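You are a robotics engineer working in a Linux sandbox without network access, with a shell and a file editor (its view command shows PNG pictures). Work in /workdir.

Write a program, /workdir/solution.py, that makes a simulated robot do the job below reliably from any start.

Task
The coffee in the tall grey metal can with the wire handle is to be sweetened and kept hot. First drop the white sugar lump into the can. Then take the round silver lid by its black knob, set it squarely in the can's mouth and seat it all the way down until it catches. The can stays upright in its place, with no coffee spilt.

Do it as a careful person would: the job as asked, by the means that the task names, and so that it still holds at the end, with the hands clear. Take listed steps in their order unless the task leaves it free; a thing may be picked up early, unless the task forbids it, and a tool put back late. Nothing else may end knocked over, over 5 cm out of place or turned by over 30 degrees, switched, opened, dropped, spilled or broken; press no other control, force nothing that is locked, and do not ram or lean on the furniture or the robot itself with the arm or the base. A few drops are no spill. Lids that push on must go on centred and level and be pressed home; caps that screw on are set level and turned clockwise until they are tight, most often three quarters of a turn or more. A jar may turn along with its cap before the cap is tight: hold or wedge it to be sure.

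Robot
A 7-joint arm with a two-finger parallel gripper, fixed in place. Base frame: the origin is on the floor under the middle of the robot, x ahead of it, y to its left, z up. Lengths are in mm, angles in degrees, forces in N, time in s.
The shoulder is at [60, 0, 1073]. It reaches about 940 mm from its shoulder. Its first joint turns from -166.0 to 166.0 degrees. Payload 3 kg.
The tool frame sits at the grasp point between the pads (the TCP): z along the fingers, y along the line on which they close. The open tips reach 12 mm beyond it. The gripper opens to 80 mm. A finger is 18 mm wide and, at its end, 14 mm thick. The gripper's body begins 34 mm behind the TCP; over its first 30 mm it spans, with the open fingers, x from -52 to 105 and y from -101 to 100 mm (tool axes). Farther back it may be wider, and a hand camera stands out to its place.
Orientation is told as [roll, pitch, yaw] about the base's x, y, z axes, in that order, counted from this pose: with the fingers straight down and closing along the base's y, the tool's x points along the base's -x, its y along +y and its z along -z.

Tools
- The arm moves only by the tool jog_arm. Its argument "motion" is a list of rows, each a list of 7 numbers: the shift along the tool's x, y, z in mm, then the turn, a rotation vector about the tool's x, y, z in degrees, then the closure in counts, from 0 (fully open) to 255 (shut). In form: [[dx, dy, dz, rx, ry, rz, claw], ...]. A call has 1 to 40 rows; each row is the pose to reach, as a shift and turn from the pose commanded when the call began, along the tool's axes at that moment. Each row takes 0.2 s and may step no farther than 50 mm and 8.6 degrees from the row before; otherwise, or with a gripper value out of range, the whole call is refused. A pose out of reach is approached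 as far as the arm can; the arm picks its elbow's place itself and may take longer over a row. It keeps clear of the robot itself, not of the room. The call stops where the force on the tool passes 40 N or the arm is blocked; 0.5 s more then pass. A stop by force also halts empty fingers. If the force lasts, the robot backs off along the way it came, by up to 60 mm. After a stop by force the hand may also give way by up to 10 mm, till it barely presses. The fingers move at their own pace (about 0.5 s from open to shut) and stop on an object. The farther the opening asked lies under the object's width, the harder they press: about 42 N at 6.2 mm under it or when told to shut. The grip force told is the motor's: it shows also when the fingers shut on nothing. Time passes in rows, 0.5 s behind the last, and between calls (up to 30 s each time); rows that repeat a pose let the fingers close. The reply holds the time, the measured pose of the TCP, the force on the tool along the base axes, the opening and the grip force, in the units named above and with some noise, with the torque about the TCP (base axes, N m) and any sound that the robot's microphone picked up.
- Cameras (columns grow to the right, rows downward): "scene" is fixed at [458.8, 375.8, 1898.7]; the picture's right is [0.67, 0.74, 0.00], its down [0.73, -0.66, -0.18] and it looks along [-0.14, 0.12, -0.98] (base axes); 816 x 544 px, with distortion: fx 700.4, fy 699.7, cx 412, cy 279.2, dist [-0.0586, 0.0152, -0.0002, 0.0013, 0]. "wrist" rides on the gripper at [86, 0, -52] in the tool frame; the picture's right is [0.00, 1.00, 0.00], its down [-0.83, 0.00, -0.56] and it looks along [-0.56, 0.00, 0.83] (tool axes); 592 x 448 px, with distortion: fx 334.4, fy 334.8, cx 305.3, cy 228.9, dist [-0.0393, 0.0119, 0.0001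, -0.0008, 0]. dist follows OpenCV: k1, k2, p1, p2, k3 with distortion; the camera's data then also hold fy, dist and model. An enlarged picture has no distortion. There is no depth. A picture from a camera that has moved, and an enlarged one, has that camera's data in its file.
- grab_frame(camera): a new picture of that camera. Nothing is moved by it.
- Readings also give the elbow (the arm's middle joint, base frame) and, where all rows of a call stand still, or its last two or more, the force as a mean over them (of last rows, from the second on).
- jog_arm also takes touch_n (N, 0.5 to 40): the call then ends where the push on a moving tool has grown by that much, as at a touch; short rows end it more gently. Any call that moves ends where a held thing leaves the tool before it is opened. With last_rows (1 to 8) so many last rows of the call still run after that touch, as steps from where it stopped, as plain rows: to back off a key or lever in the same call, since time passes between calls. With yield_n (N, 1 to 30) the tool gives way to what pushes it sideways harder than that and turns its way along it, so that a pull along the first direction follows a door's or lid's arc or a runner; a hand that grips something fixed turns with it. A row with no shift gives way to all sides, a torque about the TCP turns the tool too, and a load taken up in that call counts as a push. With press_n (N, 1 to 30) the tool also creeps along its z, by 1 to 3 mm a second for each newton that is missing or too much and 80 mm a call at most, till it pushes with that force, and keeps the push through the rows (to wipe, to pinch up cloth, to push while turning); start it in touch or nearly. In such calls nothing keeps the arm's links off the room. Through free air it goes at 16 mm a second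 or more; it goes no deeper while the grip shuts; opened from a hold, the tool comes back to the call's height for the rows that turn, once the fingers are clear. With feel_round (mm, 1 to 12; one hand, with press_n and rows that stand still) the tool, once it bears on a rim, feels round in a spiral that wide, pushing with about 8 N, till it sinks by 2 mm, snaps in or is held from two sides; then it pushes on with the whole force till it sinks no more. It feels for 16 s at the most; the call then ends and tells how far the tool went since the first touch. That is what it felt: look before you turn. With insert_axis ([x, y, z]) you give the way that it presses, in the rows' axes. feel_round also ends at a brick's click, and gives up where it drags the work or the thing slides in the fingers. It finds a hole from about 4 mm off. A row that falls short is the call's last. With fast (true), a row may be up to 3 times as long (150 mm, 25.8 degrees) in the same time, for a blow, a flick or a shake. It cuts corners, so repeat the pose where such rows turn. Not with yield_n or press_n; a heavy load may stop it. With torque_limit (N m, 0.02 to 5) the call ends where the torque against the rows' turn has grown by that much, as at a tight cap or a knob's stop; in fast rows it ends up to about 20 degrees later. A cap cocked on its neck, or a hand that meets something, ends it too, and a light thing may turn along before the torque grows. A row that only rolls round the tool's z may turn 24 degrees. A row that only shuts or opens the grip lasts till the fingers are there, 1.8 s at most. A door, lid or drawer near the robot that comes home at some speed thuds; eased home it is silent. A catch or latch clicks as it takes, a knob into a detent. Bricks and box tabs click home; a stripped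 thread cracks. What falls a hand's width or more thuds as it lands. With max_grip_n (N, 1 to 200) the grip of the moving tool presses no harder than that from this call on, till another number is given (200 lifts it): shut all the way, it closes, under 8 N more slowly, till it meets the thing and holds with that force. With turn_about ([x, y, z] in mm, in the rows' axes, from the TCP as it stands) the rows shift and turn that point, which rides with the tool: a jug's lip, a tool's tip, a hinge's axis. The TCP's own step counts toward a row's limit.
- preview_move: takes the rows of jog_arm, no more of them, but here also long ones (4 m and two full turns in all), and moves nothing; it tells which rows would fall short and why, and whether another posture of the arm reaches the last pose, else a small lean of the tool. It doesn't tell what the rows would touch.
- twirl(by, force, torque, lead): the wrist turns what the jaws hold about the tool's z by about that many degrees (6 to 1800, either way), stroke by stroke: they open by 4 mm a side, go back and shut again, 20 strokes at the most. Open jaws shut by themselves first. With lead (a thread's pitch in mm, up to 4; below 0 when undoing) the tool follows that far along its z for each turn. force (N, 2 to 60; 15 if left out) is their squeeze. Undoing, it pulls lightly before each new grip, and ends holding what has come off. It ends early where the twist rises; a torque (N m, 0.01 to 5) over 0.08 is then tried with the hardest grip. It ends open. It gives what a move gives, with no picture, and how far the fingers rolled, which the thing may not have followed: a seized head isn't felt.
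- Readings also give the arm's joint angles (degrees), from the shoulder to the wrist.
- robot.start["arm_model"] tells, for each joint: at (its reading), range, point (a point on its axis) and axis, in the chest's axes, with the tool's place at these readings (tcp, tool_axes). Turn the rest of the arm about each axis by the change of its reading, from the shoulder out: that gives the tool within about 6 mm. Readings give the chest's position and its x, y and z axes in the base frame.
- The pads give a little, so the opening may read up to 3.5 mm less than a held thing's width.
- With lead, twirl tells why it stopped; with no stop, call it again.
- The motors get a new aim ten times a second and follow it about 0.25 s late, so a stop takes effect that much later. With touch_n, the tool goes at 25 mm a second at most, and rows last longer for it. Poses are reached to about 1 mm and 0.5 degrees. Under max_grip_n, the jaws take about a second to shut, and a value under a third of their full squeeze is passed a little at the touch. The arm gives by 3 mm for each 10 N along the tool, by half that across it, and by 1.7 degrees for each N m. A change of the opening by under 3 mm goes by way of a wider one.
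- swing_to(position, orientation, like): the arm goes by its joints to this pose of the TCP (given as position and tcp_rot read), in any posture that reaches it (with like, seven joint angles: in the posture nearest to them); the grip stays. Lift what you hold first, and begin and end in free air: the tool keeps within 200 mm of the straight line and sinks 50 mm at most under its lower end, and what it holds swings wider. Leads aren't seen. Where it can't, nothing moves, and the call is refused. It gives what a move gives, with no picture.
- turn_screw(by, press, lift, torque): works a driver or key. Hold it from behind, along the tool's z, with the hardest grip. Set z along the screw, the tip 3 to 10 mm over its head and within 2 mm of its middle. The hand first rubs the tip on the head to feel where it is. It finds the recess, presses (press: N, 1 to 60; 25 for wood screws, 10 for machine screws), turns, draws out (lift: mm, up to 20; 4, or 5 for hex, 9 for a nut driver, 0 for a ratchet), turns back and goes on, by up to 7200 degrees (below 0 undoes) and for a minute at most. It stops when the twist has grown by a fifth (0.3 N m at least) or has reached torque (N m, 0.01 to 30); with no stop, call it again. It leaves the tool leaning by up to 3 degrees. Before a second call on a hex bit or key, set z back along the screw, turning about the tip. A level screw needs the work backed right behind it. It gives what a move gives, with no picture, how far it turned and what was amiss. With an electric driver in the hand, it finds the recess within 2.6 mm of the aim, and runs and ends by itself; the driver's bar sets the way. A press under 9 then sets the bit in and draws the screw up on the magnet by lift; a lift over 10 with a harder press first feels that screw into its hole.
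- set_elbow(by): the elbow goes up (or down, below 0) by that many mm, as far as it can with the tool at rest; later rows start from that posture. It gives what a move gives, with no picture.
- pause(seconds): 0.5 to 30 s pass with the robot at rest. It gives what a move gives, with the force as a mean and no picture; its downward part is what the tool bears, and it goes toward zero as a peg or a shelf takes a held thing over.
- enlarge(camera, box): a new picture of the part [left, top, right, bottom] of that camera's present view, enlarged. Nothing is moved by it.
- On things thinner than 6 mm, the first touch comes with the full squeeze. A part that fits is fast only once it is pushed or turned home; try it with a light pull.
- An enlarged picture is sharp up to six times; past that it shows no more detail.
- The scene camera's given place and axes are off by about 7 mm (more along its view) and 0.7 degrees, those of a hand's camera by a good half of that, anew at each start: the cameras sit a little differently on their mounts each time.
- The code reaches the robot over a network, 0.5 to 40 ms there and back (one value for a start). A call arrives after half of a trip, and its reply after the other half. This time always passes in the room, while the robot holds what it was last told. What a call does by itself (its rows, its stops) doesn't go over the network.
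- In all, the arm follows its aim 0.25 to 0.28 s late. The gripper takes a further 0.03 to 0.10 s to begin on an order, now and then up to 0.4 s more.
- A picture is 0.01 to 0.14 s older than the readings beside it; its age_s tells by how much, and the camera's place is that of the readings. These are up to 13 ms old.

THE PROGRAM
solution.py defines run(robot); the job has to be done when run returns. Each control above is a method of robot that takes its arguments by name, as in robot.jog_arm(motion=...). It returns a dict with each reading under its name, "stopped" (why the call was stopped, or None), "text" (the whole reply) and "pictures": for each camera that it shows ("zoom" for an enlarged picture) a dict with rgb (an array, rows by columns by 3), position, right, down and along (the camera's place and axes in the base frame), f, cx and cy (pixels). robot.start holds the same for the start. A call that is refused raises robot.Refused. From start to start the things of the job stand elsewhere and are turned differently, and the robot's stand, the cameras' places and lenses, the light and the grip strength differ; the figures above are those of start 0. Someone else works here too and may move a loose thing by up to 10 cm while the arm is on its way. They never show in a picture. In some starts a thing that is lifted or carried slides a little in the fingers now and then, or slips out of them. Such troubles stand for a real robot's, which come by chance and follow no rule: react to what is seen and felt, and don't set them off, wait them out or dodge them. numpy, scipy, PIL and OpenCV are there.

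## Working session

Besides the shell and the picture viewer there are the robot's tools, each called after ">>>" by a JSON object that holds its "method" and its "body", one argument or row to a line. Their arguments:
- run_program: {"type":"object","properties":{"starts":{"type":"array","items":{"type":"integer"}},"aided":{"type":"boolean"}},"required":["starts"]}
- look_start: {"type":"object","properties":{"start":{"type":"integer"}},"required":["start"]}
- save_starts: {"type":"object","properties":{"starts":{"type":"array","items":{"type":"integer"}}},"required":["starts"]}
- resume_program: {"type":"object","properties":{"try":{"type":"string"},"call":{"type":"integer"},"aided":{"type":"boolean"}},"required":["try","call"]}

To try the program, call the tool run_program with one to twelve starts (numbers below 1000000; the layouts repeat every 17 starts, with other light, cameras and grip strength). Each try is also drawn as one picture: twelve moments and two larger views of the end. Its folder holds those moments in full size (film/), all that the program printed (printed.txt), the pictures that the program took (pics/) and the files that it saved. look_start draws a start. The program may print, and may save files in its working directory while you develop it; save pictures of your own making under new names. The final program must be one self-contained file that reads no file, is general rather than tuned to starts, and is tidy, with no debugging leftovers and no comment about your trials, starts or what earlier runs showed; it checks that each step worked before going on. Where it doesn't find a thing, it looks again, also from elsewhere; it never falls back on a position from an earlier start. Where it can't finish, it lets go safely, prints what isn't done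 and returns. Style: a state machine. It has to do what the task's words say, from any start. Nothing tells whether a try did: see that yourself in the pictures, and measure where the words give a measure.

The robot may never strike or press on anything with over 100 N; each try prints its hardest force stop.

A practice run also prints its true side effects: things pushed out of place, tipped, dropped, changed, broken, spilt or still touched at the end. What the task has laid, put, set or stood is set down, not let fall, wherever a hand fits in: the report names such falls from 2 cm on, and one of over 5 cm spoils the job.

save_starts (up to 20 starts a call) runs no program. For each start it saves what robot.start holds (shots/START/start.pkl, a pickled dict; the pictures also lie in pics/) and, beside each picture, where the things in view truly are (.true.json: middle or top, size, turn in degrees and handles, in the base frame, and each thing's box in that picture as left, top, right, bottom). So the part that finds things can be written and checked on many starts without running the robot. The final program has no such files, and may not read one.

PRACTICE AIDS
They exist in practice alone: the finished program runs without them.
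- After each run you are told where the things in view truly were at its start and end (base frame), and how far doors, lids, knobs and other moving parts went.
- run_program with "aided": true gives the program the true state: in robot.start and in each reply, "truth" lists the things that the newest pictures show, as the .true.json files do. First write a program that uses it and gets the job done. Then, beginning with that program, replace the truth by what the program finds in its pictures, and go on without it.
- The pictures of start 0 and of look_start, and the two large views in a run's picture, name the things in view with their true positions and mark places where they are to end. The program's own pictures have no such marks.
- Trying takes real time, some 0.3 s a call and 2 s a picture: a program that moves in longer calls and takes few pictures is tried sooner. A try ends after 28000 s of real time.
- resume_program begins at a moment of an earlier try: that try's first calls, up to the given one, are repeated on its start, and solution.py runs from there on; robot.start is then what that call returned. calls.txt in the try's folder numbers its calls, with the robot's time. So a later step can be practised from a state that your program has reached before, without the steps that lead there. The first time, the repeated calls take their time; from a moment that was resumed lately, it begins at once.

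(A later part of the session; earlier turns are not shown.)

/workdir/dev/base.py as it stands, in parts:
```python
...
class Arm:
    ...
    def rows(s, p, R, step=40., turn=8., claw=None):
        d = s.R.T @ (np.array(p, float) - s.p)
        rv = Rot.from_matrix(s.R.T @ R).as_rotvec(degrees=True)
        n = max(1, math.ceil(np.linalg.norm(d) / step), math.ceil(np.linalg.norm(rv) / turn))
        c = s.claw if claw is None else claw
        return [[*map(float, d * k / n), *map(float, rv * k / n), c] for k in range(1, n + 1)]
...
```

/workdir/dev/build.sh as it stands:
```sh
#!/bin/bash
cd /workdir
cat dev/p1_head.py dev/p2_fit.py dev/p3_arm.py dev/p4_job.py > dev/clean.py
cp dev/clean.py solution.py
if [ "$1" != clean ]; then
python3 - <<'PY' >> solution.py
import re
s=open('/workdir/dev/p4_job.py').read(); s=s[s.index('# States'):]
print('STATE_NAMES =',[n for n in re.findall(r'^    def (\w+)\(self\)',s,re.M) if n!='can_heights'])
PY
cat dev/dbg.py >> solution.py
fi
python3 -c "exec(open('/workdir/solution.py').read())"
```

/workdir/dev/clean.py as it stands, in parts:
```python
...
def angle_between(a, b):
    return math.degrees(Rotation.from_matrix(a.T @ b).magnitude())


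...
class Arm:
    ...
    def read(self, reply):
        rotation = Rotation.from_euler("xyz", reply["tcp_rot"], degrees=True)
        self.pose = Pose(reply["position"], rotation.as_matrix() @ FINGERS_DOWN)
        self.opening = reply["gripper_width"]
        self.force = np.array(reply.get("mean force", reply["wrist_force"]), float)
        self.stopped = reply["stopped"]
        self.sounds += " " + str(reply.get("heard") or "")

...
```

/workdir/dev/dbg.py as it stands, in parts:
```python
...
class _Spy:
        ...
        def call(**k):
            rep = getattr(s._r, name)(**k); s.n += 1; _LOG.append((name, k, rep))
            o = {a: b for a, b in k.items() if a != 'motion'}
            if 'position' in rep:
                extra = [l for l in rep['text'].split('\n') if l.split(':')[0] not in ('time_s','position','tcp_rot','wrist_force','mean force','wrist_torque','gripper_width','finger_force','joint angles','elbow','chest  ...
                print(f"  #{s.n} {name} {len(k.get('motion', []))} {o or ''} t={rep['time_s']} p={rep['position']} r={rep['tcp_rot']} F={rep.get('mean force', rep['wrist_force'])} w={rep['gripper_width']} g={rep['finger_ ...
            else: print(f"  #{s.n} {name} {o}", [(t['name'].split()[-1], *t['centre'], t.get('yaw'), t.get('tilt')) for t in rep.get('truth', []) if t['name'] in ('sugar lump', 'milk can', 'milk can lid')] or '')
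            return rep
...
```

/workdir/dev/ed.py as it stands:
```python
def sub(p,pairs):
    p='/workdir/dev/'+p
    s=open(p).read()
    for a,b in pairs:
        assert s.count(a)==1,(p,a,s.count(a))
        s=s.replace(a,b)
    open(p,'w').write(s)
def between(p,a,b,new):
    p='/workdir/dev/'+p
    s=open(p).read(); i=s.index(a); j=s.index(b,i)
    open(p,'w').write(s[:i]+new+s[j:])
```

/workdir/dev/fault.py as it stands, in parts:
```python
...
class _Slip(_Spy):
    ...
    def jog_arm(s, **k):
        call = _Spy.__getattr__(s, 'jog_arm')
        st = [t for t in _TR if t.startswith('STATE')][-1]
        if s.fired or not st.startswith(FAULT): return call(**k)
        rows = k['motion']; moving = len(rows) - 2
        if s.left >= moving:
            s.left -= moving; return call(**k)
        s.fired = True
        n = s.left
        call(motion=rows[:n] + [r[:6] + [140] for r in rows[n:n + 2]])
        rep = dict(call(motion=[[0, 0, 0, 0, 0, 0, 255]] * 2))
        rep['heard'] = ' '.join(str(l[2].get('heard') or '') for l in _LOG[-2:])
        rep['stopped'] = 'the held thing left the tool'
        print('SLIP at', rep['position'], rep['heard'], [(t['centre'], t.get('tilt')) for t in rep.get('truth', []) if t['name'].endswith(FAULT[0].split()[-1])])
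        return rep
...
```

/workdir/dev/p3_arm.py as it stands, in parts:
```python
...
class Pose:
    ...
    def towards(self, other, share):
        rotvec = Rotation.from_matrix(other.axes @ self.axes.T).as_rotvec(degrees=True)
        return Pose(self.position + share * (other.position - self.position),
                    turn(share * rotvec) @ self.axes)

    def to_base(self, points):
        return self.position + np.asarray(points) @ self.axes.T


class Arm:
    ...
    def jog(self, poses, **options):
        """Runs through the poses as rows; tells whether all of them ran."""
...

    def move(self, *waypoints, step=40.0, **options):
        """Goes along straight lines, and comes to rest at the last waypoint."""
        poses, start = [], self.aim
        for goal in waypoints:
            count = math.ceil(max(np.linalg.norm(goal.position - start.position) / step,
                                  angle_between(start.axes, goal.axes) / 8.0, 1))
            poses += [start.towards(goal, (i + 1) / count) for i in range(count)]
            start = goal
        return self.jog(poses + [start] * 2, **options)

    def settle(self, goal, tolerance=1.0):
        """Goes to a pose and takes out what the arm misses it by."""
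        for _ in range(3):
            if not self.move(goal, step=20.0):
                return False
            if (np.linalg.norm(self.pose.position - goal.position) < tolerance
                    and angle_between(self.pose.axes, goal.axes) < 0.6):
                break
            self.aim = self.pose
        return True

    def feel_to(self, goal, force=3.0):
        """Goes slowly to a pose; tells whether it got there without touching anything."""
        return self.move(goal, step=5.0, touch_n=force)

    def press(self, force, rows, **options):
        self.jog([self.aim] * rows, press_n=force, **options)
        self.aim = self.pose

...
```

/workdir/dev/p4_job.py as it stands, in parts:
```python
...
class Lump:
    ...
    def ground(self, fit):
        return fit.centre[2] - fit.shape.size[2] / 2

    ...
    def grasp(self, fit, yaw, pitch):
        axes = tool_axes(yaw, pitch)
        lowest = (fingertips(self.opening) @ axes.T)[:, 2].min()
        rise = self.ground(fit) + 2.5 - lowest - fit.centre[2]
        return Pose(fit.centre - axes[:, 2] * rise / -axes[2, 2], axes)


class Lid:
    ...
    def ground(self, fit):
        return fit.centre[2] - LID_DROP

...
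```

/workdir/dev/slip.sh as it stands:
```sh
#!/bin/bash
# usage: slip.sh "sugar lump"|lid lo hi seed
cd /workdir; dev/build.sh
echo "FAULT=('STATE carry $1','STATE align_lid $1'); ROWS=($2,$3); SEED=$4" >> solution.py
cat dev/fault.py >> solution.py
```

View /workdir/runs/018_start2/film.png

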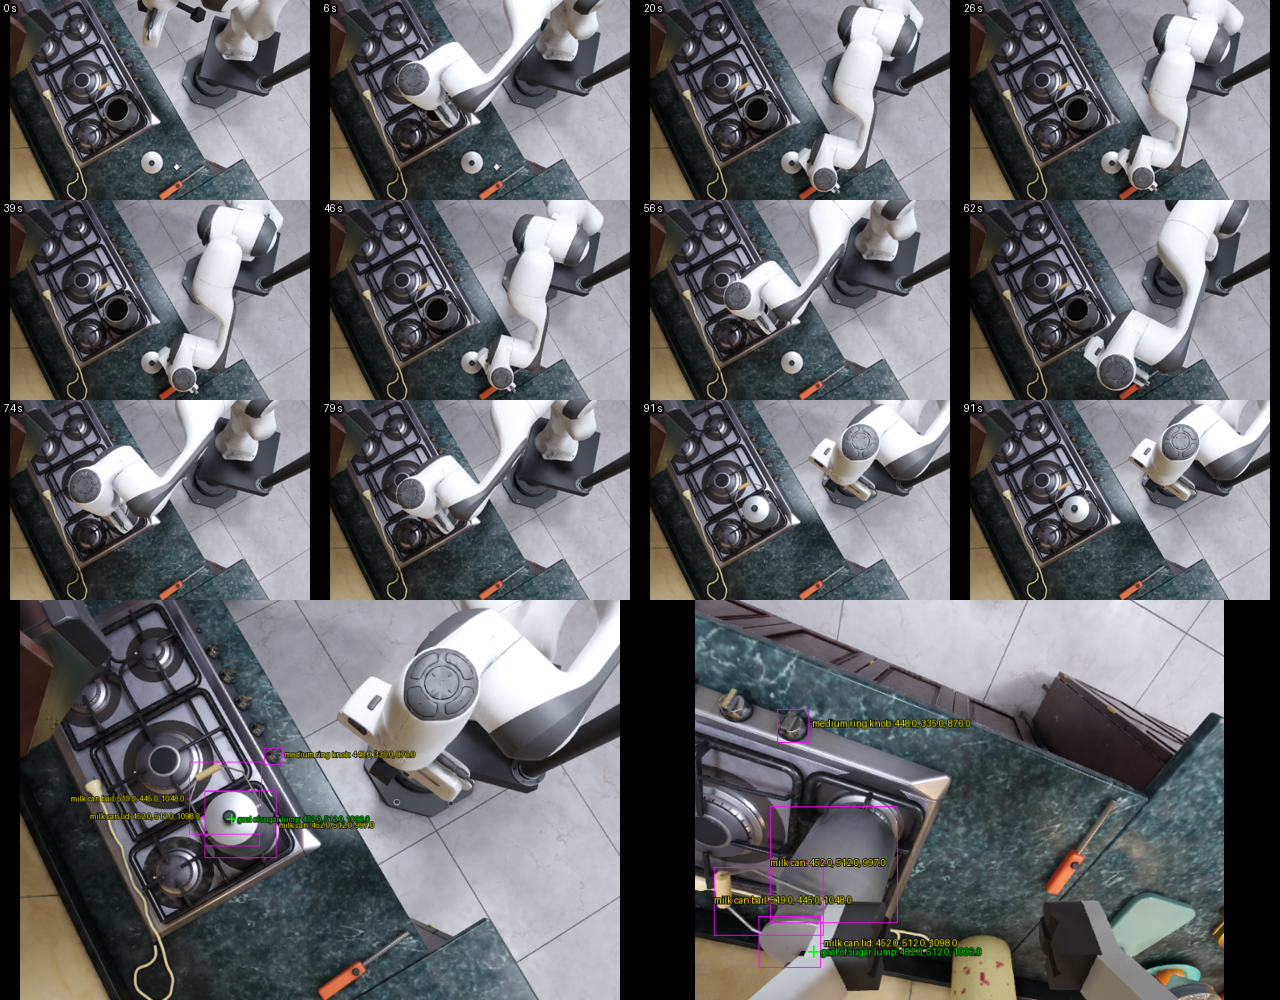

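```bash
cd /workdir; python3 - <<'E'
import sys; sys.path.insert(0,'/workdir/dev')
from ed import *
sub('p3_arm.py',[('''    def to_base(self, points):''','''    def line_to(self, goal, step):
        """Poses up to the goal, each at most one step and 8 degrees from the last."""
        count = math.ceil(max(np.linalg.norm(goal.position - self.position) / step,
                              angle_between(self.axes, goal.axes) / 8.0, 1))
        return [self.towards(goal, (i + 1) / count) for i in range(count)]

    def to_base(self, points):''')])
between('p3_arm.py','    def move(self','    def settle(','''    def move(self, *waypoints, step=40.0):
        """Goes along straight lines, and comes to rest at the last waypoint."""
        poses = [pose for a, b in zip((self.aim, *waypoints), waypoints) for pose in a.line_to(b, step)]
        return self.jog(poses + poses[-1:] * 2)

''')
between('p3_arm.py','    def feel_to(','    def press(','''    def feel_to(self, goal):
        """Goes slowly to a pose, the last bit slowest; tells whether it touched nothing."""
        distance = np.linalg.norm(goal.position - self.aim.position)
        near = self.aim.towards(goal, 1 - 14 / max(distance, 14))
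        return self.jog(self.aim.line_to(near, 5.0) + near.line_to(goal, 2.0) + [goal] * 2, touch_n=3.0)

''')
sub('p4_job.py',[('self.ground(fit) + 2.5 - lowest','self.ground(fit) + 4.0 - lowest')])
E
dev/slip.sh lid 1 19 0
```

```text
(no output)
```

>>> {"method": "run_program", "body": {
  "starts": [8,9,10,11,12,13,14,15],
  "aided": true
}}

```text
start 8: the program ran to its end; ended at 91 s after 58 calls; force stops 0; side effects: none; picture: runs/019_start8/film.png
truly, at the start (base frame, mm): sugar lump middle [331.0, 734.0, 857.0], turned 175.0 degrees; milk can middle [488.0, 477.0, 997.0], turned -135.0 degrees; milk can bail middle [555.0, 410.0, 1048.0], turned to -100.0 degrees (shut -100.0, open 0.0)
truly, at the end (base frame, mm): milk can middle [487.0, 476.0, 997.0], turned -135.0 degrees; milk can lid middle [487.0, 476.0, 1098.0], turned -162.0 degrees; milk can bail middle [554.0, 409.0, 1048.0], turned to -100.0 degrees (shut -100.0, open 0.0); medium ring knob middle [484.0, 299.0, 876.0], turned to 0.0 degrees (shut 0.0, open 170.0)
truly, parts that move: milk can bail turns from -100 (shut) to 0 (open) degrees: -100 at the start, -100 to -100 on the way, -100 at the end; medium ring knob turns from 0 (shut) to 170 (open) degrees: 0 at the start, 0 to 0 on the way, 0 at the end; large ring knob turns from 0 (shut) to 170 (open) degrees: 0 at the start, 0 to 0 on the way, 0 at the end; wok ring knob turns from 0 (shut) to 170 (open) degrees: 0 at the start, 0 to 0 on the way, 0 at the end; simmer ring knob turns from 0 (shut) to 170 (open) degrees: 0 at the start, 0 to 0 on the way, 0 at the end; lighter button slides from 0 (shut) to 4 (open) mm: -0 at the start, -0 to -0 on the way, -0 at the end; crockery cupboard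 right drawer slides from 0 (shut) to 359 (open) mm: 0 at the start, 0 to 0 on the way, 0 at the end
SLIP at [317.6, 644.6, 998.0]   [([318.0, 646.0, 866.0], 0)]
The lid slipped out of the fingers.
Done: the sugar is in the coffee and the lid has caught.
survey measure_can look_down reach grasp carry drop_lump sweeten_done look_down reach grasp carry lost look_down reach grasp carry align_lid press_lid release_lid withdraw

start 9: the program ran to its end; ended at 89 s after 58 calls; force stops 0; side effects: none; picture: runs/019_start9/film.png
truly, at the start (base frame, mm): sugar lump middle [543.0, 246.0, 857.0], turned -35.0 degrees; milk can middle [682.0, -8.0, 997.0], turned 180.0 degrees; milk can bail middle [682.0, -103.0, 1048.0], turned to -100.0 degrees (shut -100.0, open 0.0)
truly, at the end (base frame, mm): milk can middle [682.0, -7.0, 997.0], turned -180.0 degrees; milk can lid middle [682.0, -7.0, 1098.0], turned 150.0 degrees; milk can bail middle [683.0, -102.0, 1048.0], turned to -100.0 degrees (shut -100.0, open 0.0); medium ring knob middle [554.0, -130.0, 876.0], turned to 0.0 degrees (shut 0.0, open 170.0)
truly, parts that move: milk can bail turns from -100 (shut) to 0 (open) degrees: -100 at the start, -100 to -100 on the way, -100 at the end; medium ring knob turns from 0 (shut) to 170 (open) degrees: 0 at the start, 0 to 0 on the way, 0 at the end; large ring knob turns from 0 (shut) to 170 (open) degrees: 0 at the start, 0 to 0 on the way, 0 at the end; wok ring knob turns from 0 (shut) to 170 (open) degrees: 0 at the start, 0 to 0 on the way, 0 at the end; lighter button slides from 0 (shut) to 4 (open) mm: -0 at the start, -0 to -0 on the way, -0 at the end; crockery cupboard right drawer slides from 0 (shut) to 359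 (open) mm: 0 at the start, 0 to 0 on the way, 0 at the end; simmer ring knob turns from 0 (shut) to 170 (open) degrees: 0 at the start, 0 to 0 on the way, 0 at the end
SLIP at [680.1, 231.2, 960.2]   [([679.0, 230.0, 866.0], 0)]
The lid slipped out of the fingers.
Done: the sugar is in the coffee and the lid has caught.
survey measure_can look_down reach grasp carry drop_lump sweeten_done look_down reach grasp carry lost look_down reach grasp carry align_lid press_lid release_lid withdraw

start 10: the program ran to its end; ended at 90 s after 58 calls; force stops 0; side effects: none; picture: runs/019_start10/film.png
truly, at the start (base frame, mm): sugar lump middle [419.0, 544.0, 857.0], turned 74.0 degrees; milk can middle [488.0, 406.0, 997.0], turned -135.0 degrees; milk can bail middle [555.0, 339.0, 1048.0], turned to -100.0 degrees (shut -100.0, open 0.0)
truly, at the end (base frame, mm): milk can middle [488.0, 406.0, 997.0], turned -135.0 degrees; milk can lid middle [488.0, 406.0, 1098.0], turned -146.0 degrees; milk can bail middle [555.0, 339.0, 1048.0], turned to -100.0 degrees (shut -100.0, open 0.0); medium ring knob middle [484.0, 229.0, 876.0], turned to 0.0 degrees (shut 0.0, open 170.0)
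truly, parts that move: milk can bail turns from -100 (shut) to 0 (open) degrees: -100 at the start, -100 to -100 on the way, -100 at the end; medium ring knob turns from 0 (shut) to 170 (open) degrees: 0 at the start, 0 to 0 on the way, 0 at the end; large ring knob turns from 0 (shut) to 170 (open) degrees: 0 at the start, 0 to 0 on the way, 0 at the end; wok ring knob turns from 0 (shut) to 170 (open) degrees: 0 at the start, 0 to 0 on the way, 0 at the end; simmer ring knob turns from 0 (shut) to 170 (open) degrees: 0 at the start, 0 to 0 on the way, 0 at the end; lighter button slides from 0 (shut) to 4 (open) mm: -0 at the start, -0 to -0 on the way, -0 at the end; crockery cupboard right drawer slides from 0 (shut) to 359 (open) mm: 0 at the start, 0 to 0 on the way, 0 at the end
SLIP at [319.1, 573.1, 1157.6] thud  [([320.0, 568.0, 866.0], 0)]
The lid slipped out of the fingers.
Done: the sugar is in the coffee and the lid has caught.
survey measure_can look_down reach grasp carry drop_lump sweeten_done look_down reach grasp carry lost look_down reach grasp carry align_lid press_lid release_lid withdraw

start 11: the program ran to its end; ended at 75 s after 47 calls; force stops 0; side effects: none; picture: runs/019_start11/film.png
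truly, at the start (base frame, mm): sugar lump middle [347.0, 480.0, 857.0], turned -151.0 degrees; milk can middle [523.0, 441.0, 997.0], turned -135.0 degrees
truly, at the end (base frame, mm): milk can middle [523.0, 441.0, 997.0], turned -135.0 degrees; milk can lid middle [523.0, 441.0, 1098.0], turned -151.0 degrees; milk can bail middle [590.0, 374.0, 1048.0], turned to -100.0 degrees (shut -100.0, open 0.0); medium ring knob middle [519.0, 264.0, 876.0], turned to 0.0 degrees (shut 0.0, open 170.0)
truly, parts that move: milk can bail turns from -100 (shut) to 0 (open) degrees: -100 at the start, -100 to -100 on the way, -100 at the end; medium ring knob turns from 0 (shut) to 170 (open) degrees: 0 at the start, 0 to 0 on the way, 0 at the end; large ring knob turns from 0 (shut) to 170 (open) degrees: 0 at the start, 0 to 0 on the way, 0 at the end; wok ring knob turns from 0 (shut) to 170 (open) degrees: 0 at the start, 0 to 0 on the way, 0 at the end; simmer ring knob turns from 0 (shut) to 170 (open) degrees: 0 at the start, 0 to 0 on the way, 0 at the end; lighter button slides from 0 (shut) to 4 (open) mm: -0 at the start, -0 to -0 on the way, -0 at the end; flask pump slides from 0 (shut) to 22 (open) mm: -0 at the start, -0 to -0 on the way, -0 at the end; press ram slides from 0 (shut) to 93 (open) mm: 0 at the start, 0 to 0 on the way, 0 at the end
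SLIP at [522.0, 441.2, 1115.2]   [([523.0, 442.0, 1100.0], 0)]
Done: the sugar is in the coffee and the lid has caught.
survey measure_can look_down reach grasp carry drop_lump sweeten_done look_down reach grasp carry align_lid press_lid release_lid withdraw

start 12: the program ran to its end; ended at 80 s after 54 calls; force stops 0; side effects: none; picture: runs/019_start12/film.png
truly, at the start (base frame, mm): sugar lump middle [155.0, 619.0, 857.0], turned -58.0 degrees; milk can middle [453.0, 441.0, 997.0], turned -135.0 degrees; milk can bail middle [520.0, 374.0, 1048.0], turned to -100.0 degrees (shut -100.0, open 0.0)
truly, at the end (base frame, mm): milk can middle [453.0, 441.0, 997.0], turned -135.0 degrees; milk can lid middle [453.0, 441.0, 1098.0], turned -166.0 degrees; milk can bail middle [520.0, 374.0, 1048.0], turned to -100.0 degrees (shut -100.0, open 0.0); medium ring knob middle [448.0, 264.0, 876.0], turned to 0.0 degrees (shut 0.0, open 170.0)
truly, parts that move: milk can bail turns from -100 (shut) to 0 (open) degrees: -100 at the start, -100 to -100 on the way, -100 at the end; medium ring knob turns from 0 (shut) to 170 (open) degrees: 0 at the start, 0 to 0 on the way, 0 at the end; large ring knob turns from 0 (shut) to 170 (open) degrees: 0 at the start, 0 to 0 on the way, 0 at the end; wok ring knob turns from 0 (shut) to 170 (open) degrees: 0 at the start, 0 to 0 on the way, 0 at the end; simmer ring knob turns from 0 (shut) to 170 (open) degrees: 0 at the start, 0 to 0 on the way, 0 at the end; lighter button slides from 0 (shut) to 4 (open) mm: -0 at the start, -0 to -0 on the way, -0 at the end; crockery cupboard right drawer slides from 0 (shut) to 359 (open) mm: 0 at the start, 0 to 0 on the way, 0 at the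 end
SLIP at [448.3, 435.8, 1119.4]   [([450.0, 437.0, 1098.0], 0)]
Done: the sugar is in the coffee and the lid has caught.
survey measure_can look_down reach grasp carry drop_lump sweeten_done look_down reach grasp carry align_lid press_lid release_lid withdraw

start 13: the program ran to its end; ended at 72 s after 45 calls; force stops 0; side effects: none; picture: runs/019_start13/film.png
truly, at the start (base frame, mm): sugar lump middle [217.0, 730.0, 857.0], turned 19.0 degrees; milk can middle [453.0, 512.0, 997.0], turned -135.0 degrees; milk can bail middle [520.0, 445.0, 1048.0], turned to -100.0 degrees (shut -100.0, open 0.0)
truly, at the end (base frame, mm): milk can middle [452.0, 512.0, 997.0], turned -135.0 degrees; milk can lid middle [452.0, 512.0, 1098.0], turned -157.0 degrees; milk can bail middle [519.0, 445.0, 1048.0], turned to -100.0 degrees (shut -100.0, open 0.0); medium ring knob middle [448.0, 335.0, 876.0], turned to 0.0 degrees (shut 0.0, open 170.0)
truly, parts that move: milk can bail turns from -100 (shut) to 0 (open) degrees: -100 at the start, -100 to -100 on the way, -100 at the end; medium ring knob turns from 0 (shut) to 170 (open) degrees: 0 at the start, 0 to 0 on the way, 0 at the end; large ring knob turns from 0 (shut) to 170 (open) degrees: 0 at the start, 0 to 0 on the way, 0 at the end; wok ring knob turns from 0 (shut) to 170 (open) degrees: 0 at the start, 0 to 0 on the way, 0 at the end; simmer ring knob turns from 0 (shut) to 170 (open) degrees: 0 at the start, 0 to 0 on the way, 0 at the end; lighter button slides from 0 (shut) to 4 (open) mm: -0 at the start, -0 to -0 on the way, -0 at the end; crockery cupboard right drawer slides from 0 (shut) to 359 (open) mm: 0 at the start, 0 to 0 on the way, 0 at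 the end
Done: the sugar is in the coffee and the lid has caught.
survey measure_can look_down reach grasp carry drop_lump sweeten_done look_down reach grasp carry align_lid press_lid release_lid withdraw

start 14: the program ran to its end; ended at 95 s after 63 calls; force stops 0; side effects: none; picture: runs/019_start14/film.png
truly, at the start (base frame, mm): sugar lump middle [288.0, 616.0, 857.0], turned 81.0 degrees; milk can middle [559.0, 477.0, 997.0], turned -135.0 degrees; milk can bail middle [626.0, 410.0, 1048.0], turned to -100.0 degrees (shut -100.0, open 0.0); medium ring knob middle [554.0, 299.0, 876.0], turned to 0.0 degrees (shut 0.0, open 170.0); large ring knob middle [605.0, 249.0, 876.0], turned to 0.0 degrees (shut 0.0, open 170.0)
truly, at the end (base frame, mm): milk can middle [559.0, 477.0, 997.0], turned -135.0 degrees; milk can lid middle [559.0, 477.0, 1098.0], turned -165.0 degrees; milk can bail middle [626.0, 410.0, 1048.0], turned to -100.0 degrees (shut -100.0, open 0.0); medium ring knob middle [554.0, 299.0, 876.0], turned to 0.0 degrees (shut 0.0, open 170.0)
truly, parts that move: milk can bail turns from -100 (shut) to 0 (open) degrees: -100 at the start, -100 to -100 on the way, -100 at the end; medium ring knob turns from 0 (shut) to 170 (open) degrees: 0 at the start, 0 to 0 on the way, 0 at the end; large ring knob turns from 0 (shut) to 170 (open) degrees: 0 at the start, 0 to 0 on the way, 0 at the end; wok ring knob turns from 0 (shut) to 170 (open) degrees: 0 at the start, 0 to 0 on the way, 0 at the end; simmer ring knob turns from 0 (shut) to 170 (open) degrees: 0 at the start, 0 to 0 on the way, 0 at the end; lighter button slides from 0 (shut) to 4 (open) mm: -0 at the start, -0 to -0 on the way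, -0 at the end; crockery cupboard right drawer slides from 0 (shut) to 359 (open) mm: 0 at the start, 0 to 0 on the way, 0 at the end
SLIP at [444.2, 589.5, 1162.8] thud  [([391.0, 640.0, 866.0], 0)]
The lid slipped out of the fingers.
Done: the sugar is in the coffee and the lid has caught.
survey measure_can look_down reach grasp carry drop_lump sweeten_done look_down reach grasp carry lost look_down reach grasp carry align_lid press_lid release_lid withdraw

start 15: the program ran to its end; ended at 93 s after 61 calls; force stops 0; side effects: none; picture: runs/019_start15/film.png
truly, at the start (base frame, mm): sugar lump middle [240.0, 549.0, 857.0], turned -26.0 degrees; milk can middle [453.0, 512.0, 997.0], turned -135.0 degrees
truly, at the end (base frame, mm): milk can middle [452.0, 512.0, 997.0], turned -135.0 degrees; milk can lid middle [452.0, 512.0, 1098.0], turned -159.0 degrees; milk can bail middle [518.0, 445.0, 1048.0], turned to -100.0 degrees (shut -100.0, open 0.0); medium ring knob middle [448.0, 335.0, 876.0], turned to 0.0 degrees (shut 0.0, open 170.0)
truly, parts that move: milk can bail turns from -100 (shut) to 0 (open) degrees: -100 at the start, -100 to -100 on the way, -100 at the end; medium ring knob turns from 0 (shut) to 170 (open) degrees: 0 at the start, 0 to 0 on the way, 0 at the end; large ring knob turns from 0 (shut) to 170 (open) degrees: 0 at the start, 0 to 0 on the way, 0 at the end; wok ring knob turns from 0 (shut) to 170 (open) degrees: 0 at the start, 0 to 0 on the way, 0 at the end; simmer ring knob turns from 0 (shut) to 170 (open) degrees: 0 at the start, 0 to 0 on the way, 0 at the end; lighter button slides from 0 (shut) to 4 (open) mm: -0 at the start, -0 to -0 on the way, -0 at the end; crockery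 cupboard right drawer slides from 0 (shut) to 359 (open) mm: 0 at the start, 0 to 0 on the way, 0 at the end
SLIP at [279.8, 679.1, 1080.9] thud  [([279.0, 680.0, 866.0], 0)]
The lid slipped out of the fingers.
Done: the sugar is in the coffee and the lid has caught.
survey measure_can look_down reach grasp carry drop_lump sweeten_done look_down reach grasp carry lost look_down reach grasp carry align_lid press_lid release_lid withdraw
```

```bash
cd /workdir; python3 - <<'E'
p='dev/fault.py'; s=open(p).read()
s=s.replace('''        if s.left >= moving:
            s.left -= moving; return call(**k)
''','''        if ROWS[1] <= 0:
            if np.hypot(*rows[-1][:2]) < 120: return call(**k)
            s.left += moving
        elif s.left >= moving:
            s.left -= moving; return call(**k)
''')
open(p,'w').write(s)
E
dev/slip.sh "sugar lump" -3 0 1
```

```text
(no output)
```

>>> {"method": "run_program", "body": {
  "starts": [0,1,2,4,9,10,12,16],
  "aided": true
}}

```text
start 0: the program ran to its end; ended at 337 s after 94 calls; force stops 0; side effects: sugar lump on the floor; picture: runs/020_start0/film.png
truly, at the start (base frame, mm): sugar lump middle [238.0, 582.0, 857.0], turned -140.0 degrees; milk can middle [523.0, 512.0, 997.0], turned -135.0 degrees; milk can bail middle [590.0, 445.0, 1048.0], turned to -100.0 degrees (shut -100.0, open 0.0)
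truly, at the end (base frame, mm): sugar lump middle [-55.0, 486.0, 7.0], turned -126.0 degrees; milk can middle [523.0, 512.0, 997.0], turned -135.0 degrees; milk can bail middle [590.0, 445.0, 1048.0], turned to -100.0 degrees (shut -100.0, open 0.0); medium ring knob middle [519.0, 335.0, 876.0], turned to 0.0 degrees (shut 0.0, open 170.0)
truly, parts that move: milk can bail turns from -100 (shut) to 0 (open) degrees: -100 at the start, -100 to -100 on the way, -100 at the end; medium ring knob turns from 0 (shut) to 170 (open) degrees: 0 at the start, 0 to 0 on the way, 0 at the end; large ring knob turns from 0 (shut) to 170 (open) degrees: 0 at the start, 0 to 0 on the way, 0 at the end; wok ring knob turns from 0 (shut) to 170 (open) degrees: 0 at the start, 0 to 0 on the way, 0 at the end; lighter button slides from 0 (shut) to 4 (open) mm: -0 at the start, -0 to -0 on the way, -0 at the end; crockery cupboard right drawer slides from 0 (shut) to 359 (open) mm: 0 at the start, 0 to 0 on the way, 0 at the end; pot cupboard left door turns from 0 (shut) to 100 (open) degrees: 0 at the start, 0 to 0 on the way, 0 at the end; simmer ring knob turns from 0 (shut) to 170 (open) degrees: 0 at the start, 0 to 0 on the way, 0 at the end
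SLIP at [524.0, 512.2, 1156.4] thud thud [([-55.0, 486.0, 7.0], 0)]
The sugar lump slipped out of the fingers.
Giving up: too many tries at 'look_down' with the sugar lump.
Not done: the sugar lump is not in the can.
Not done: the lid is not seated on the can.
survey measure_can look_down reach grasp carry lost look_down search look_down search look_down search look_down search look_down search look_down search look_down search look_down search look_down search

start 1: the program ran to its end; ended at 113 s after 65 calls; force stops 0; side effects: none; picture: runs/020_start1/film.png
truly, at the start (base frame, mm): sugar lump middle [262.0, 503.0, 857.0], turned 101.0 degrees; milk can middle [453.0, 512.0, 997.0], turned -135.0 degrees; milk can bail middle [520.0, 445.0, 1048.0], turned to -100.0 degrees (shut -100.0, open 0.0)
truly, at the end (base frame, mm): milk can middle [452.0, 512.0, 997.0], turned -135.0 degrees; milk can lid middle [452.0, 512.0, 1098.0], turned -155.0 degrees; milk can bail middle [519.0, 445.0, 1048.0], turned to -100.0 degrees (shut -100.0, open 0.0); medium ring knob middle [448.0, 335.0, 876.0], turned to 0.0 degrees (shut 0.0, open 170.0)
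truly, parts that move: milk can bail turns from -100 (shut) to 0 (open) degrees: -100 at the start, -100 to -100 on the way, -100 at the end; medium ring knob turns from 0 (shut) to 170 (open) degrees: 0 at the start, 0 to 0 on the way, 0 at the end; large ring knob turns from 0 (shut) to 170 (open) degrees: 0 at the start, 0 to 0 on the way, 0 at the end; wok ring knob turns from 0 (shut) to 170 (open) degrees: 0 at the start, 0 to 0 on the way, 0 at the end; lighter button slides from 0 (shut) to 4 (open) mm: -0 at the start, -0 to -0 on the way, -0 at the end; flask pump slides from 0 (shut) to 22 (open) mm: -0 at the start, -0 to -0 on the way, -0 at the end; crockery cupboard right drawer slides from 0 (shut) to 359 (open) mm: 0 at the start, 0 to 0 on the way, 0 at the end
SLIP at [453.3, 512.2, 1157.2] thud  [([252.0, 526.0, 857.0], 180)]
The sugar lump slipped out of the fingers.
Done: the sugar is in the coffee and the lid has caught.
survey measure_can look_down reach grasp carry lost look_down search look_down reach grasp carry drop_lump sweeten_done look_down reach grasp carry align_lid press_lid release_lid withdraw

start 2: the program ran to its end; ended at 423 s after 110 calls; force stops 0; side effects: none; picture: runs/020_start2/film.png
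truly, at the start (base frame, mm): sugar lump middle [175.0, 669.0, 857.0], turned 148.0 degrees; milk can middle [452.0, 512.0, 997.0], turned -135.0 degrees; milk can bail middle [519.0, 445.0, 1048.0], turned to -100.0 degrees (shut -100.0, open 0.0)
truly, at the end (base frame, mm): sugar lump middle [477.0, 504.0, 951.0], turned 70.0 degrees; milk can middle [452.0, 512.0, 997.0], turned -135.0 degrees; milk can bail middle [519.0, 445.0, 1048.0], turned to -100.0 degrees (shut -100.0, open 0.0); medium ring knob middle [448.0, 335.0, 876.0], turned to 0.0 degrees (shut 0.0, open 170.0)
truly, parts that move: milk can bail turns from -100 (shut) to 0 (open) degrees: -100 at the start, -100 to -100 on the way, -100 at the end; medium ring knob turns from 0 (shut) to 170 (open) degrees: 0 at the start, 0 to 0 on the way, 0 at the end; large ring knob turns from 0 (shut) to 170 (open) degrees: 0 at the start, 0 to 0 on the way, 0 at the end; wok ring knob turns from 0 (shut) to 170 (open) degrees: 0 at the start, 0 to 0 on the way, 0 at the end; simmer ring knob turns from 0 (shut) to 170 (open) degrees: 0 at the start, 0 to 0 on the way, 0 at the end; lighter button slides from 0 (shut) to 4 (open) mm: -0 at the start, -0 to -0 on the way, -0 at the end; crockery cupboard right drawer slides from 0 (shut) to 359 (open) mm: 0 at the start, 0 to 0 on the way, 0 at the end; small ring knob turns from 0 (shut) to 170 (open) degrees: 0 at the start, 0 to 0 on the way, 0 at the end
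SLIP at [452.5, 513.6, 1155.3]   [([477.0, 504.0, 951.0], 100)]
The sugar lump slipped out of the fingers.
Giving up: too many tries at 'look_down' with the sugar lump.
Not done: the sugar lump is not in the can.
Not done: the lid is not seated on the can.
survey measure_can look_down reach grasp carry lost look_down search look_down search look_down search look_down search look_down search look_down search look_down search look_down search look_down search

start 4: the program ran to its end; ended at 151 s after 72 calls; force stops 1, the hardest at 40 N; side effects: none; picture: runs/020_start4/film.png
truly, at the start (base frame, mm): sugar lump middle [458.0, 631.0, 857.0], turned 97.0 degrees; milk can middle [523.0, 441.0, 997.0], turned -135.0 degrees
truly, at the end (base frame, mm): sugar lump middle [489.0, 575.0, 857.0], turned -81.0 degrees; milk can middle [532.0, 413.0, 997.0], turned -131.0 degrees; milk can bail middle [603.0, 351.0, 1048.0], turned to -100.0 degrees (shut -100.0, open 0.0); large burner cap middle [523.0, 441.0, 896.0], turned -135.0 degrees; medium ring knob middle [519.0, 264.0, 876.0], turned to 0.0 degrees (shut 0.0, open 170.0)
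truly, parts that move: milk can bail turns from -100 (shut) to 0 (open) degrees: -100 at the start, -100 to -100 on the way, -100 at the end; medium ring knob turns from 0 (shut) to 170 (open) degrees: 0 at the start, 0 to 0 on the way, 0 at the end; large ring knob turns from 0 (shut) to 170 (open) degrees: 0 at the start, 0 to 0 on the way, 0 at the end; wok ring knob turns from 0 (shut) to 170 (open) degrees: 0 at the start, 0 to 0 on the way, 0 at the end; simmer ring knob turns from 0 (shut) to 170 (open) degrees: 0 at the start, 0 to 0 on the way, 0 at the end; flask pump slides from 0 (shut) to 22 (open) mm: -0 at the start, -0 to -0 on the way, -0 at the end; lighter button slides from 0 (shut) to 4 (open) mm: -0 at the start, -0 to -0 on the way, -0 at the end
SLIP at [521.5, 443.3, 1159.1]   [([489.0, 575.0, 857.0], 0)]
The sugar lump slipped out of the fingers.
Giving up: too many tries at 'look_down' with the sugar lump.
Not done: the sugar lump is not in the can.
Not done: the lid is not seated on the can.
survey measure_can look_down reach grasp carry lost look_down search look_down reach look_down reach look_down reach look_down reach look_down reach look_down reach look_down reach look_down reach

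start 9: the program ran to its end; ended at 260 s after 73 calls; force stops 2, the hardest at 40 N; side effects: none; picture: runs/020_start9/film.png
truly, at the start (base frame, mm): sugar lump middle [543.0, 246.0, 857.0], turned -35.0 degrees; milk can middle [682.0, -8.0, 997.0], turned 180.0 degrees; milk can bail middle [682.0, -103.0, 1048.0], turned to -100.0 degrees (shut -100.0, open 0.0)
truly, at the end (base frame, mm): milk can middle [722.0, -2.0, 997.0], turned 171.0 degrees; milk can bail middle [707.0, -96.0, 1048.0], turned to -100.0 degrees (shut -100.0, open 0.0); large burner cap middle [685.0, -8.0, 896.0], turned 180.0 degrees; medium ring knob middle [554.0, -130.0, 876.0], turned to 0.0 degrees (shut 0.0, open 170.0); milk can lid middle [680.0, 230.0, 866.0], turned -180.0 degrees
truly, parts that move: milk can bail turns from -100 (shut) to 0 (open) degrees: -100 at the start, -100 to -100 on the way, -100 at the end; medium ring knob turns from 0 (shut) to 170 (open) degrees: 0 at the start, 0 to 0 on the way, 0 at the end; large ring knob turns from 0 (shut) to 170 (open) degrees: 0 at the start, 0 to 0 on the way, 0 at the end; wok ring knob turns from 0 (shut) to 170 (open) degrees: 0 at the start, 0 to 0 on the way, 0 at the end; lighter button slides from 0 (shut) to 4 (open) mm: -0 at the start, -0 to -0 on the way, -0 at the end; crockery cupboard right drawer slides from 0 (shut) to 359 (open) mm: 0 at the start, 0 to 0 on the way, 0 at the end; simmer ring knob turns from 0 (shut) to 170 (open) degrees: 0 at the start, 0 to 0 on the way, 0 at the end; small ring knob turns from 0 (shut) to 170 (open) degrees: 0 at the start, 0 to 0 on the way, 0 at the end
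SLIP at [680.6, -10.7, 1158.7]   [([720.0, -30.0, 952.0], 100)]
The sugar lump slipped out of the fingers.
Giving up: too many tries at 'look_down' with the sugar lump.
Not done: the sugar lump is not in the can.
Not done: the lid is not seated on the can.
survey measure_can look_down reach grasp carry lost look_down search look_down search look_down search look_down reach look_down search look_down search look_down search look_down reach look_down search

start 10: the program ran to its end; ended at 184 s after 67 calls; force stops 0; side effects: none; picture: runs/020_start10/film.png
truly, at the start (base frame, mm): sugar lump middle [419.0, 544.0, 857.0], turned 74.0 degrees; milk can middle [488.0, 406.0, 997.0], turned -135.0 degrees; milk can bail middle [555.0, 339.0, 1048.0], turned to -100.0 degrees (shut -100.0, open 0.0)
truly, at the end (base frame, mm): milk can middle [488.0, 406.0, 997.0], turned -135.0 degrees; milk can lid middle [488.0, 406.0, 1098.0], turned -151.0 degrees; milk can bail middle [555.0, 339.0, 1048.0], turned to -100.0 degrees (shut -100.0, open 0.0); medium ring knob middle [484.0, 229.0, 876.0], turned to 0.0 degrees (shut 0.0, open 170.0)
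truly, parts that move: milk can bail turns from -100 (shut) to 0 (open) degrees: -100 at the start, -100 to -100 on the way, -100 at the end; medium ring knob turns from 0 (shut) to 170 (open) degrees: 0 at the start, 0 to 0 on the way, 0 at the end; large ring knob turns from 0 (shut) to 170 (open) degrees: 0 at the start, 0 to 0 on the way, 0 at the end; wok ring knob turns from 0 (shut) to 170 (open) degrees: 0 at the start, 0 to 0 on the way, 0 at the end; simmer ring knob turns from 0 (shut) to 170 (open) degrees: 0 at the start, 0 to 0 on the way, 0 at the end; lighter button slides from 0 (shut) to 4 (open) mm: -0 at the start, -0 to -0 on the way, -0 at the end; small ring knob turns from 0 (shut) to 170 (open) degrees: 0 at the start, 0 to 0 on the way, 0 at the end; crockery cupboard right drawer slides from 0 (shut) to 359 (open) mm: 0 at the start, 0 to 0 on the way, 0 at the end
SLIP at [487.8, 405.1, 1157.6]   [([484.0, 364.0, 951.0], 100)]
The sugar lump slipped out of the fingers.
Done: the sugar is in the coffee and the lid has caught.
survey measure_can look_down reach grasp carry lost look_down search look_down search sweeten_done look_down reach grasp carry align_lid press_lid release_lid withdraw

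start 12: the program ran to its end; ended at 175 s after 63 calls; force stops 0; side effects: none; picture: runs/020_start12/film.png
truly, at the start (base frame, mm): sugar lump middle [155.0, 619.0, 857.0], turned -58.0 degrees; milk can middle [453.0, 441.0, 997.0], turned -135.0 degrees; milk can bail middle [520.0, 374.0, 1048.0], turned to -100.0 degrees (shut -100.0, open 0.0)
truly, at the end (base frame, mm): sugar lump middle [397.0, 476.0, 877.0], turned -134.0 degrees; milk can middle [452.0, 441.0, 997.0], turned -135.0 degrees; milk can bail middle [520.0, 374.0, 1048.0], turned to -100.0 degrees (shut -100.0, open 0.0); medium ring knob middle [448.0, 264.0, 876.0], turned to 0.0 degrees (shut 0.0, open 170.0); milk can lid middle [283.0, 608.0, 866.0], turned -135.0 degrees
truly, parts that move: milk can bail turns from -100 (shut) to 0 (open) degrees: -100 at the start, -100 to -100 on the way, -100 at the end; medium ring knob turns from 0 (shut) to 170 (open) degrees: 0 at the start, 0 to 0 on the way, 0 at the end; large ring knob turns from 0 (shut) to 170 (open) degrees: 0 at the start, 0 to 0 on the way, 0 at the end; wok ring knob turns from 0 (shut) to 170 (open) degrees: 0 at the start, 0 to 0 on the way, 0 at the end; simmer ring knob turns from 0 (shut) to 170 (open) degrees: 0 at the start, 0 to 0 on the way, 0 at the end; lighter button slides from 0 (shut) to 4 (open) mm: -0 at the start, -0 to -0 on the way, -0 at the end; crockery cupboard right drawer slides from 0 (shut) to 359 (open) mm: 0 at the start, 0 to 0 on the way, 0 at the end
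SLIP at [423.5, 461.9, 1157.5] thud  [([397.0, 476.0, 877.0], 90)]
The sugar lump slipped out of the fingers.
Giving up: too many tries at 'look_down' with the sugar lump.
Not done: the sugar lump is not in the can.
Not done: the lid is not seated on the can.
survey measure_can look_down reach grasp carry lost look_down search look_down search look_down search look_down reach look_down reach look_down search look_down reach look_down search look_down search

start 16: the program ran to its end; ended at 128 s after 58 calls; force stops 0; side effects: none; picture: runs/020_start16/film.png
truly, at the start (base frame, mm): sugar lump middle [349.0, 557.0, 857.0], turned -61.0 degrees; milk can middle [523.0, 512.0, 997.0], turned -135.0 degrees
truly, at the end (base frame, mm): milk can middle [523.0, 512.0, 997.0], turned -135.0 degrees; milk can lid middle [523.0, 512.0, 1098.0], turned -147.0 degrees; milk can bail middle [590.0, 445.0, 1048.0], turned to -100.0 degrees (shut -100.0, open 0.0); medium ring knob middle [519.0, 335.0, 876.0], turned to 0.0 degrees (shut 0.0, open 170.0)
truly, parts that move: milk can bail turns from -100 (shut) to 0 (open) degrees: -100 at the start, -100 to -100 on the way, -100 at the end; medium ring knob turns from 0 (shut) to 170 (open) degrees: 0 at the start, 0 to 0 on the way, 0 at the end; large ring knob turns from 0 (shut) to 170 (open) degrees: 0 at the start, 0 to 0 on the way, 0 at the end; wok ring knob turns from 0 (shut) to 170 (open) degrees: 0 at the start, 0 to 0 on the way, 0 at the end; simmer ring knob turns from 0 (shut) to 170 (open) degrees: 0 at the start, 0 to 0 on the way, 0 at the end; lighter button slides from 0 (shut) to 4 (open) mm: -0 at the start, -0 to -0 on the way, -0 at the end; crockery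 cupboard right drawer slides from 0 (shut) to 359 (open) mm: 0 at the start, 0 to 0 on the way, 0 at the end
SLIP at [522.7, 510.7, 1159.5]   [([537.0, 506.0, 951.0], 100)]
The sugar lump slipped out of the fingers.
Done: the sugar is in the coffee and the lid has caught.
survey measure_can look_down reach grasp carry lost look_down search sweeten_done look_down reach grasp carry align_lid press_lid release_lid withdraw
```

```bash
cd /workdir && ls && ls runs | tail -30 && wc -l dev/*.py && cat dev/build.sh dev/slip.sh
```

```text
dev
pics
runs
shots
solution.py
start0
017_start26
017_start27
017_start28
017_start29
017_start30
017_start31
018_start0
018_start1
018_start2
018_start3
018_start4
018_start5
018_start6
018_start7
019_start10
019_start11
019_start12
019_start13
019_start14
019_start15
019_start8
019_start9
020_start0
020_start1
020_start10
020_start12
020_start16
020_start2
020_start4
020_start9
    42 dev/base.py
  1160 dev/clean.py
    52 dev/dbg.py
    11 dev/ed.py
    21 dev/ex1.py
    21 dev/ex2.py
    35 dev/ex3.py
    16 dev/ex4.py
     7 dev/ex5.py
    17 dev/ex6.py
    30 dev/fault.py
    71 dev/fit1.py
    35 dev/geo.py
    13 dev/mont.py
     8 dev/moved.py
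    25 dev/off.py
   271 dev/p1_head.py
   180 dev/p2_fit.py
   201 dev/p3_arm.py
   508 dev/p4_job.py
     5 dev/pl.py
    13 dev/summ.py
     9 dev/t1.py
    15 dev/t2.py
    12 dev/t3.py
    14 dev/t4.py
    25 dev/t_coarse.py
    12 dev/t_scene.py
  2829 total
#!/bin/bash
cd /workdir
cat dev/p1_head.py dev/p2_fit.py dev/p3_arm.py dev/p4_job.py > dev/clean.py
cp dev/clean.py solution.py
if [ "$1" != clean ]; then
python3 - <<'PY' >> solution.py
import re
s=open('/workdir/dev/p4_job.py').read(); s=s[s.index('# States'):]
print('STATE_NAMES =',[n for n in re.findall(r'^    def (\w+)\(self\)',s,re.M) if n!='can_heights'])
PY
cat dev/dbg.py >> solution.py
fi
python3 -c "exec(open('/workdir/solution.py').read())"
#!/bin/bash
# usage: slip.sh "sugar lump"|lid lo hi seed
cd /workdir; dev/build.sh
echo "FAULT=('STATE carry $1','STATE align_lid $1'); ROWS=($2,$3); SEED=$4" >> solution.py
cat dev/fault.py >> solution.py
```

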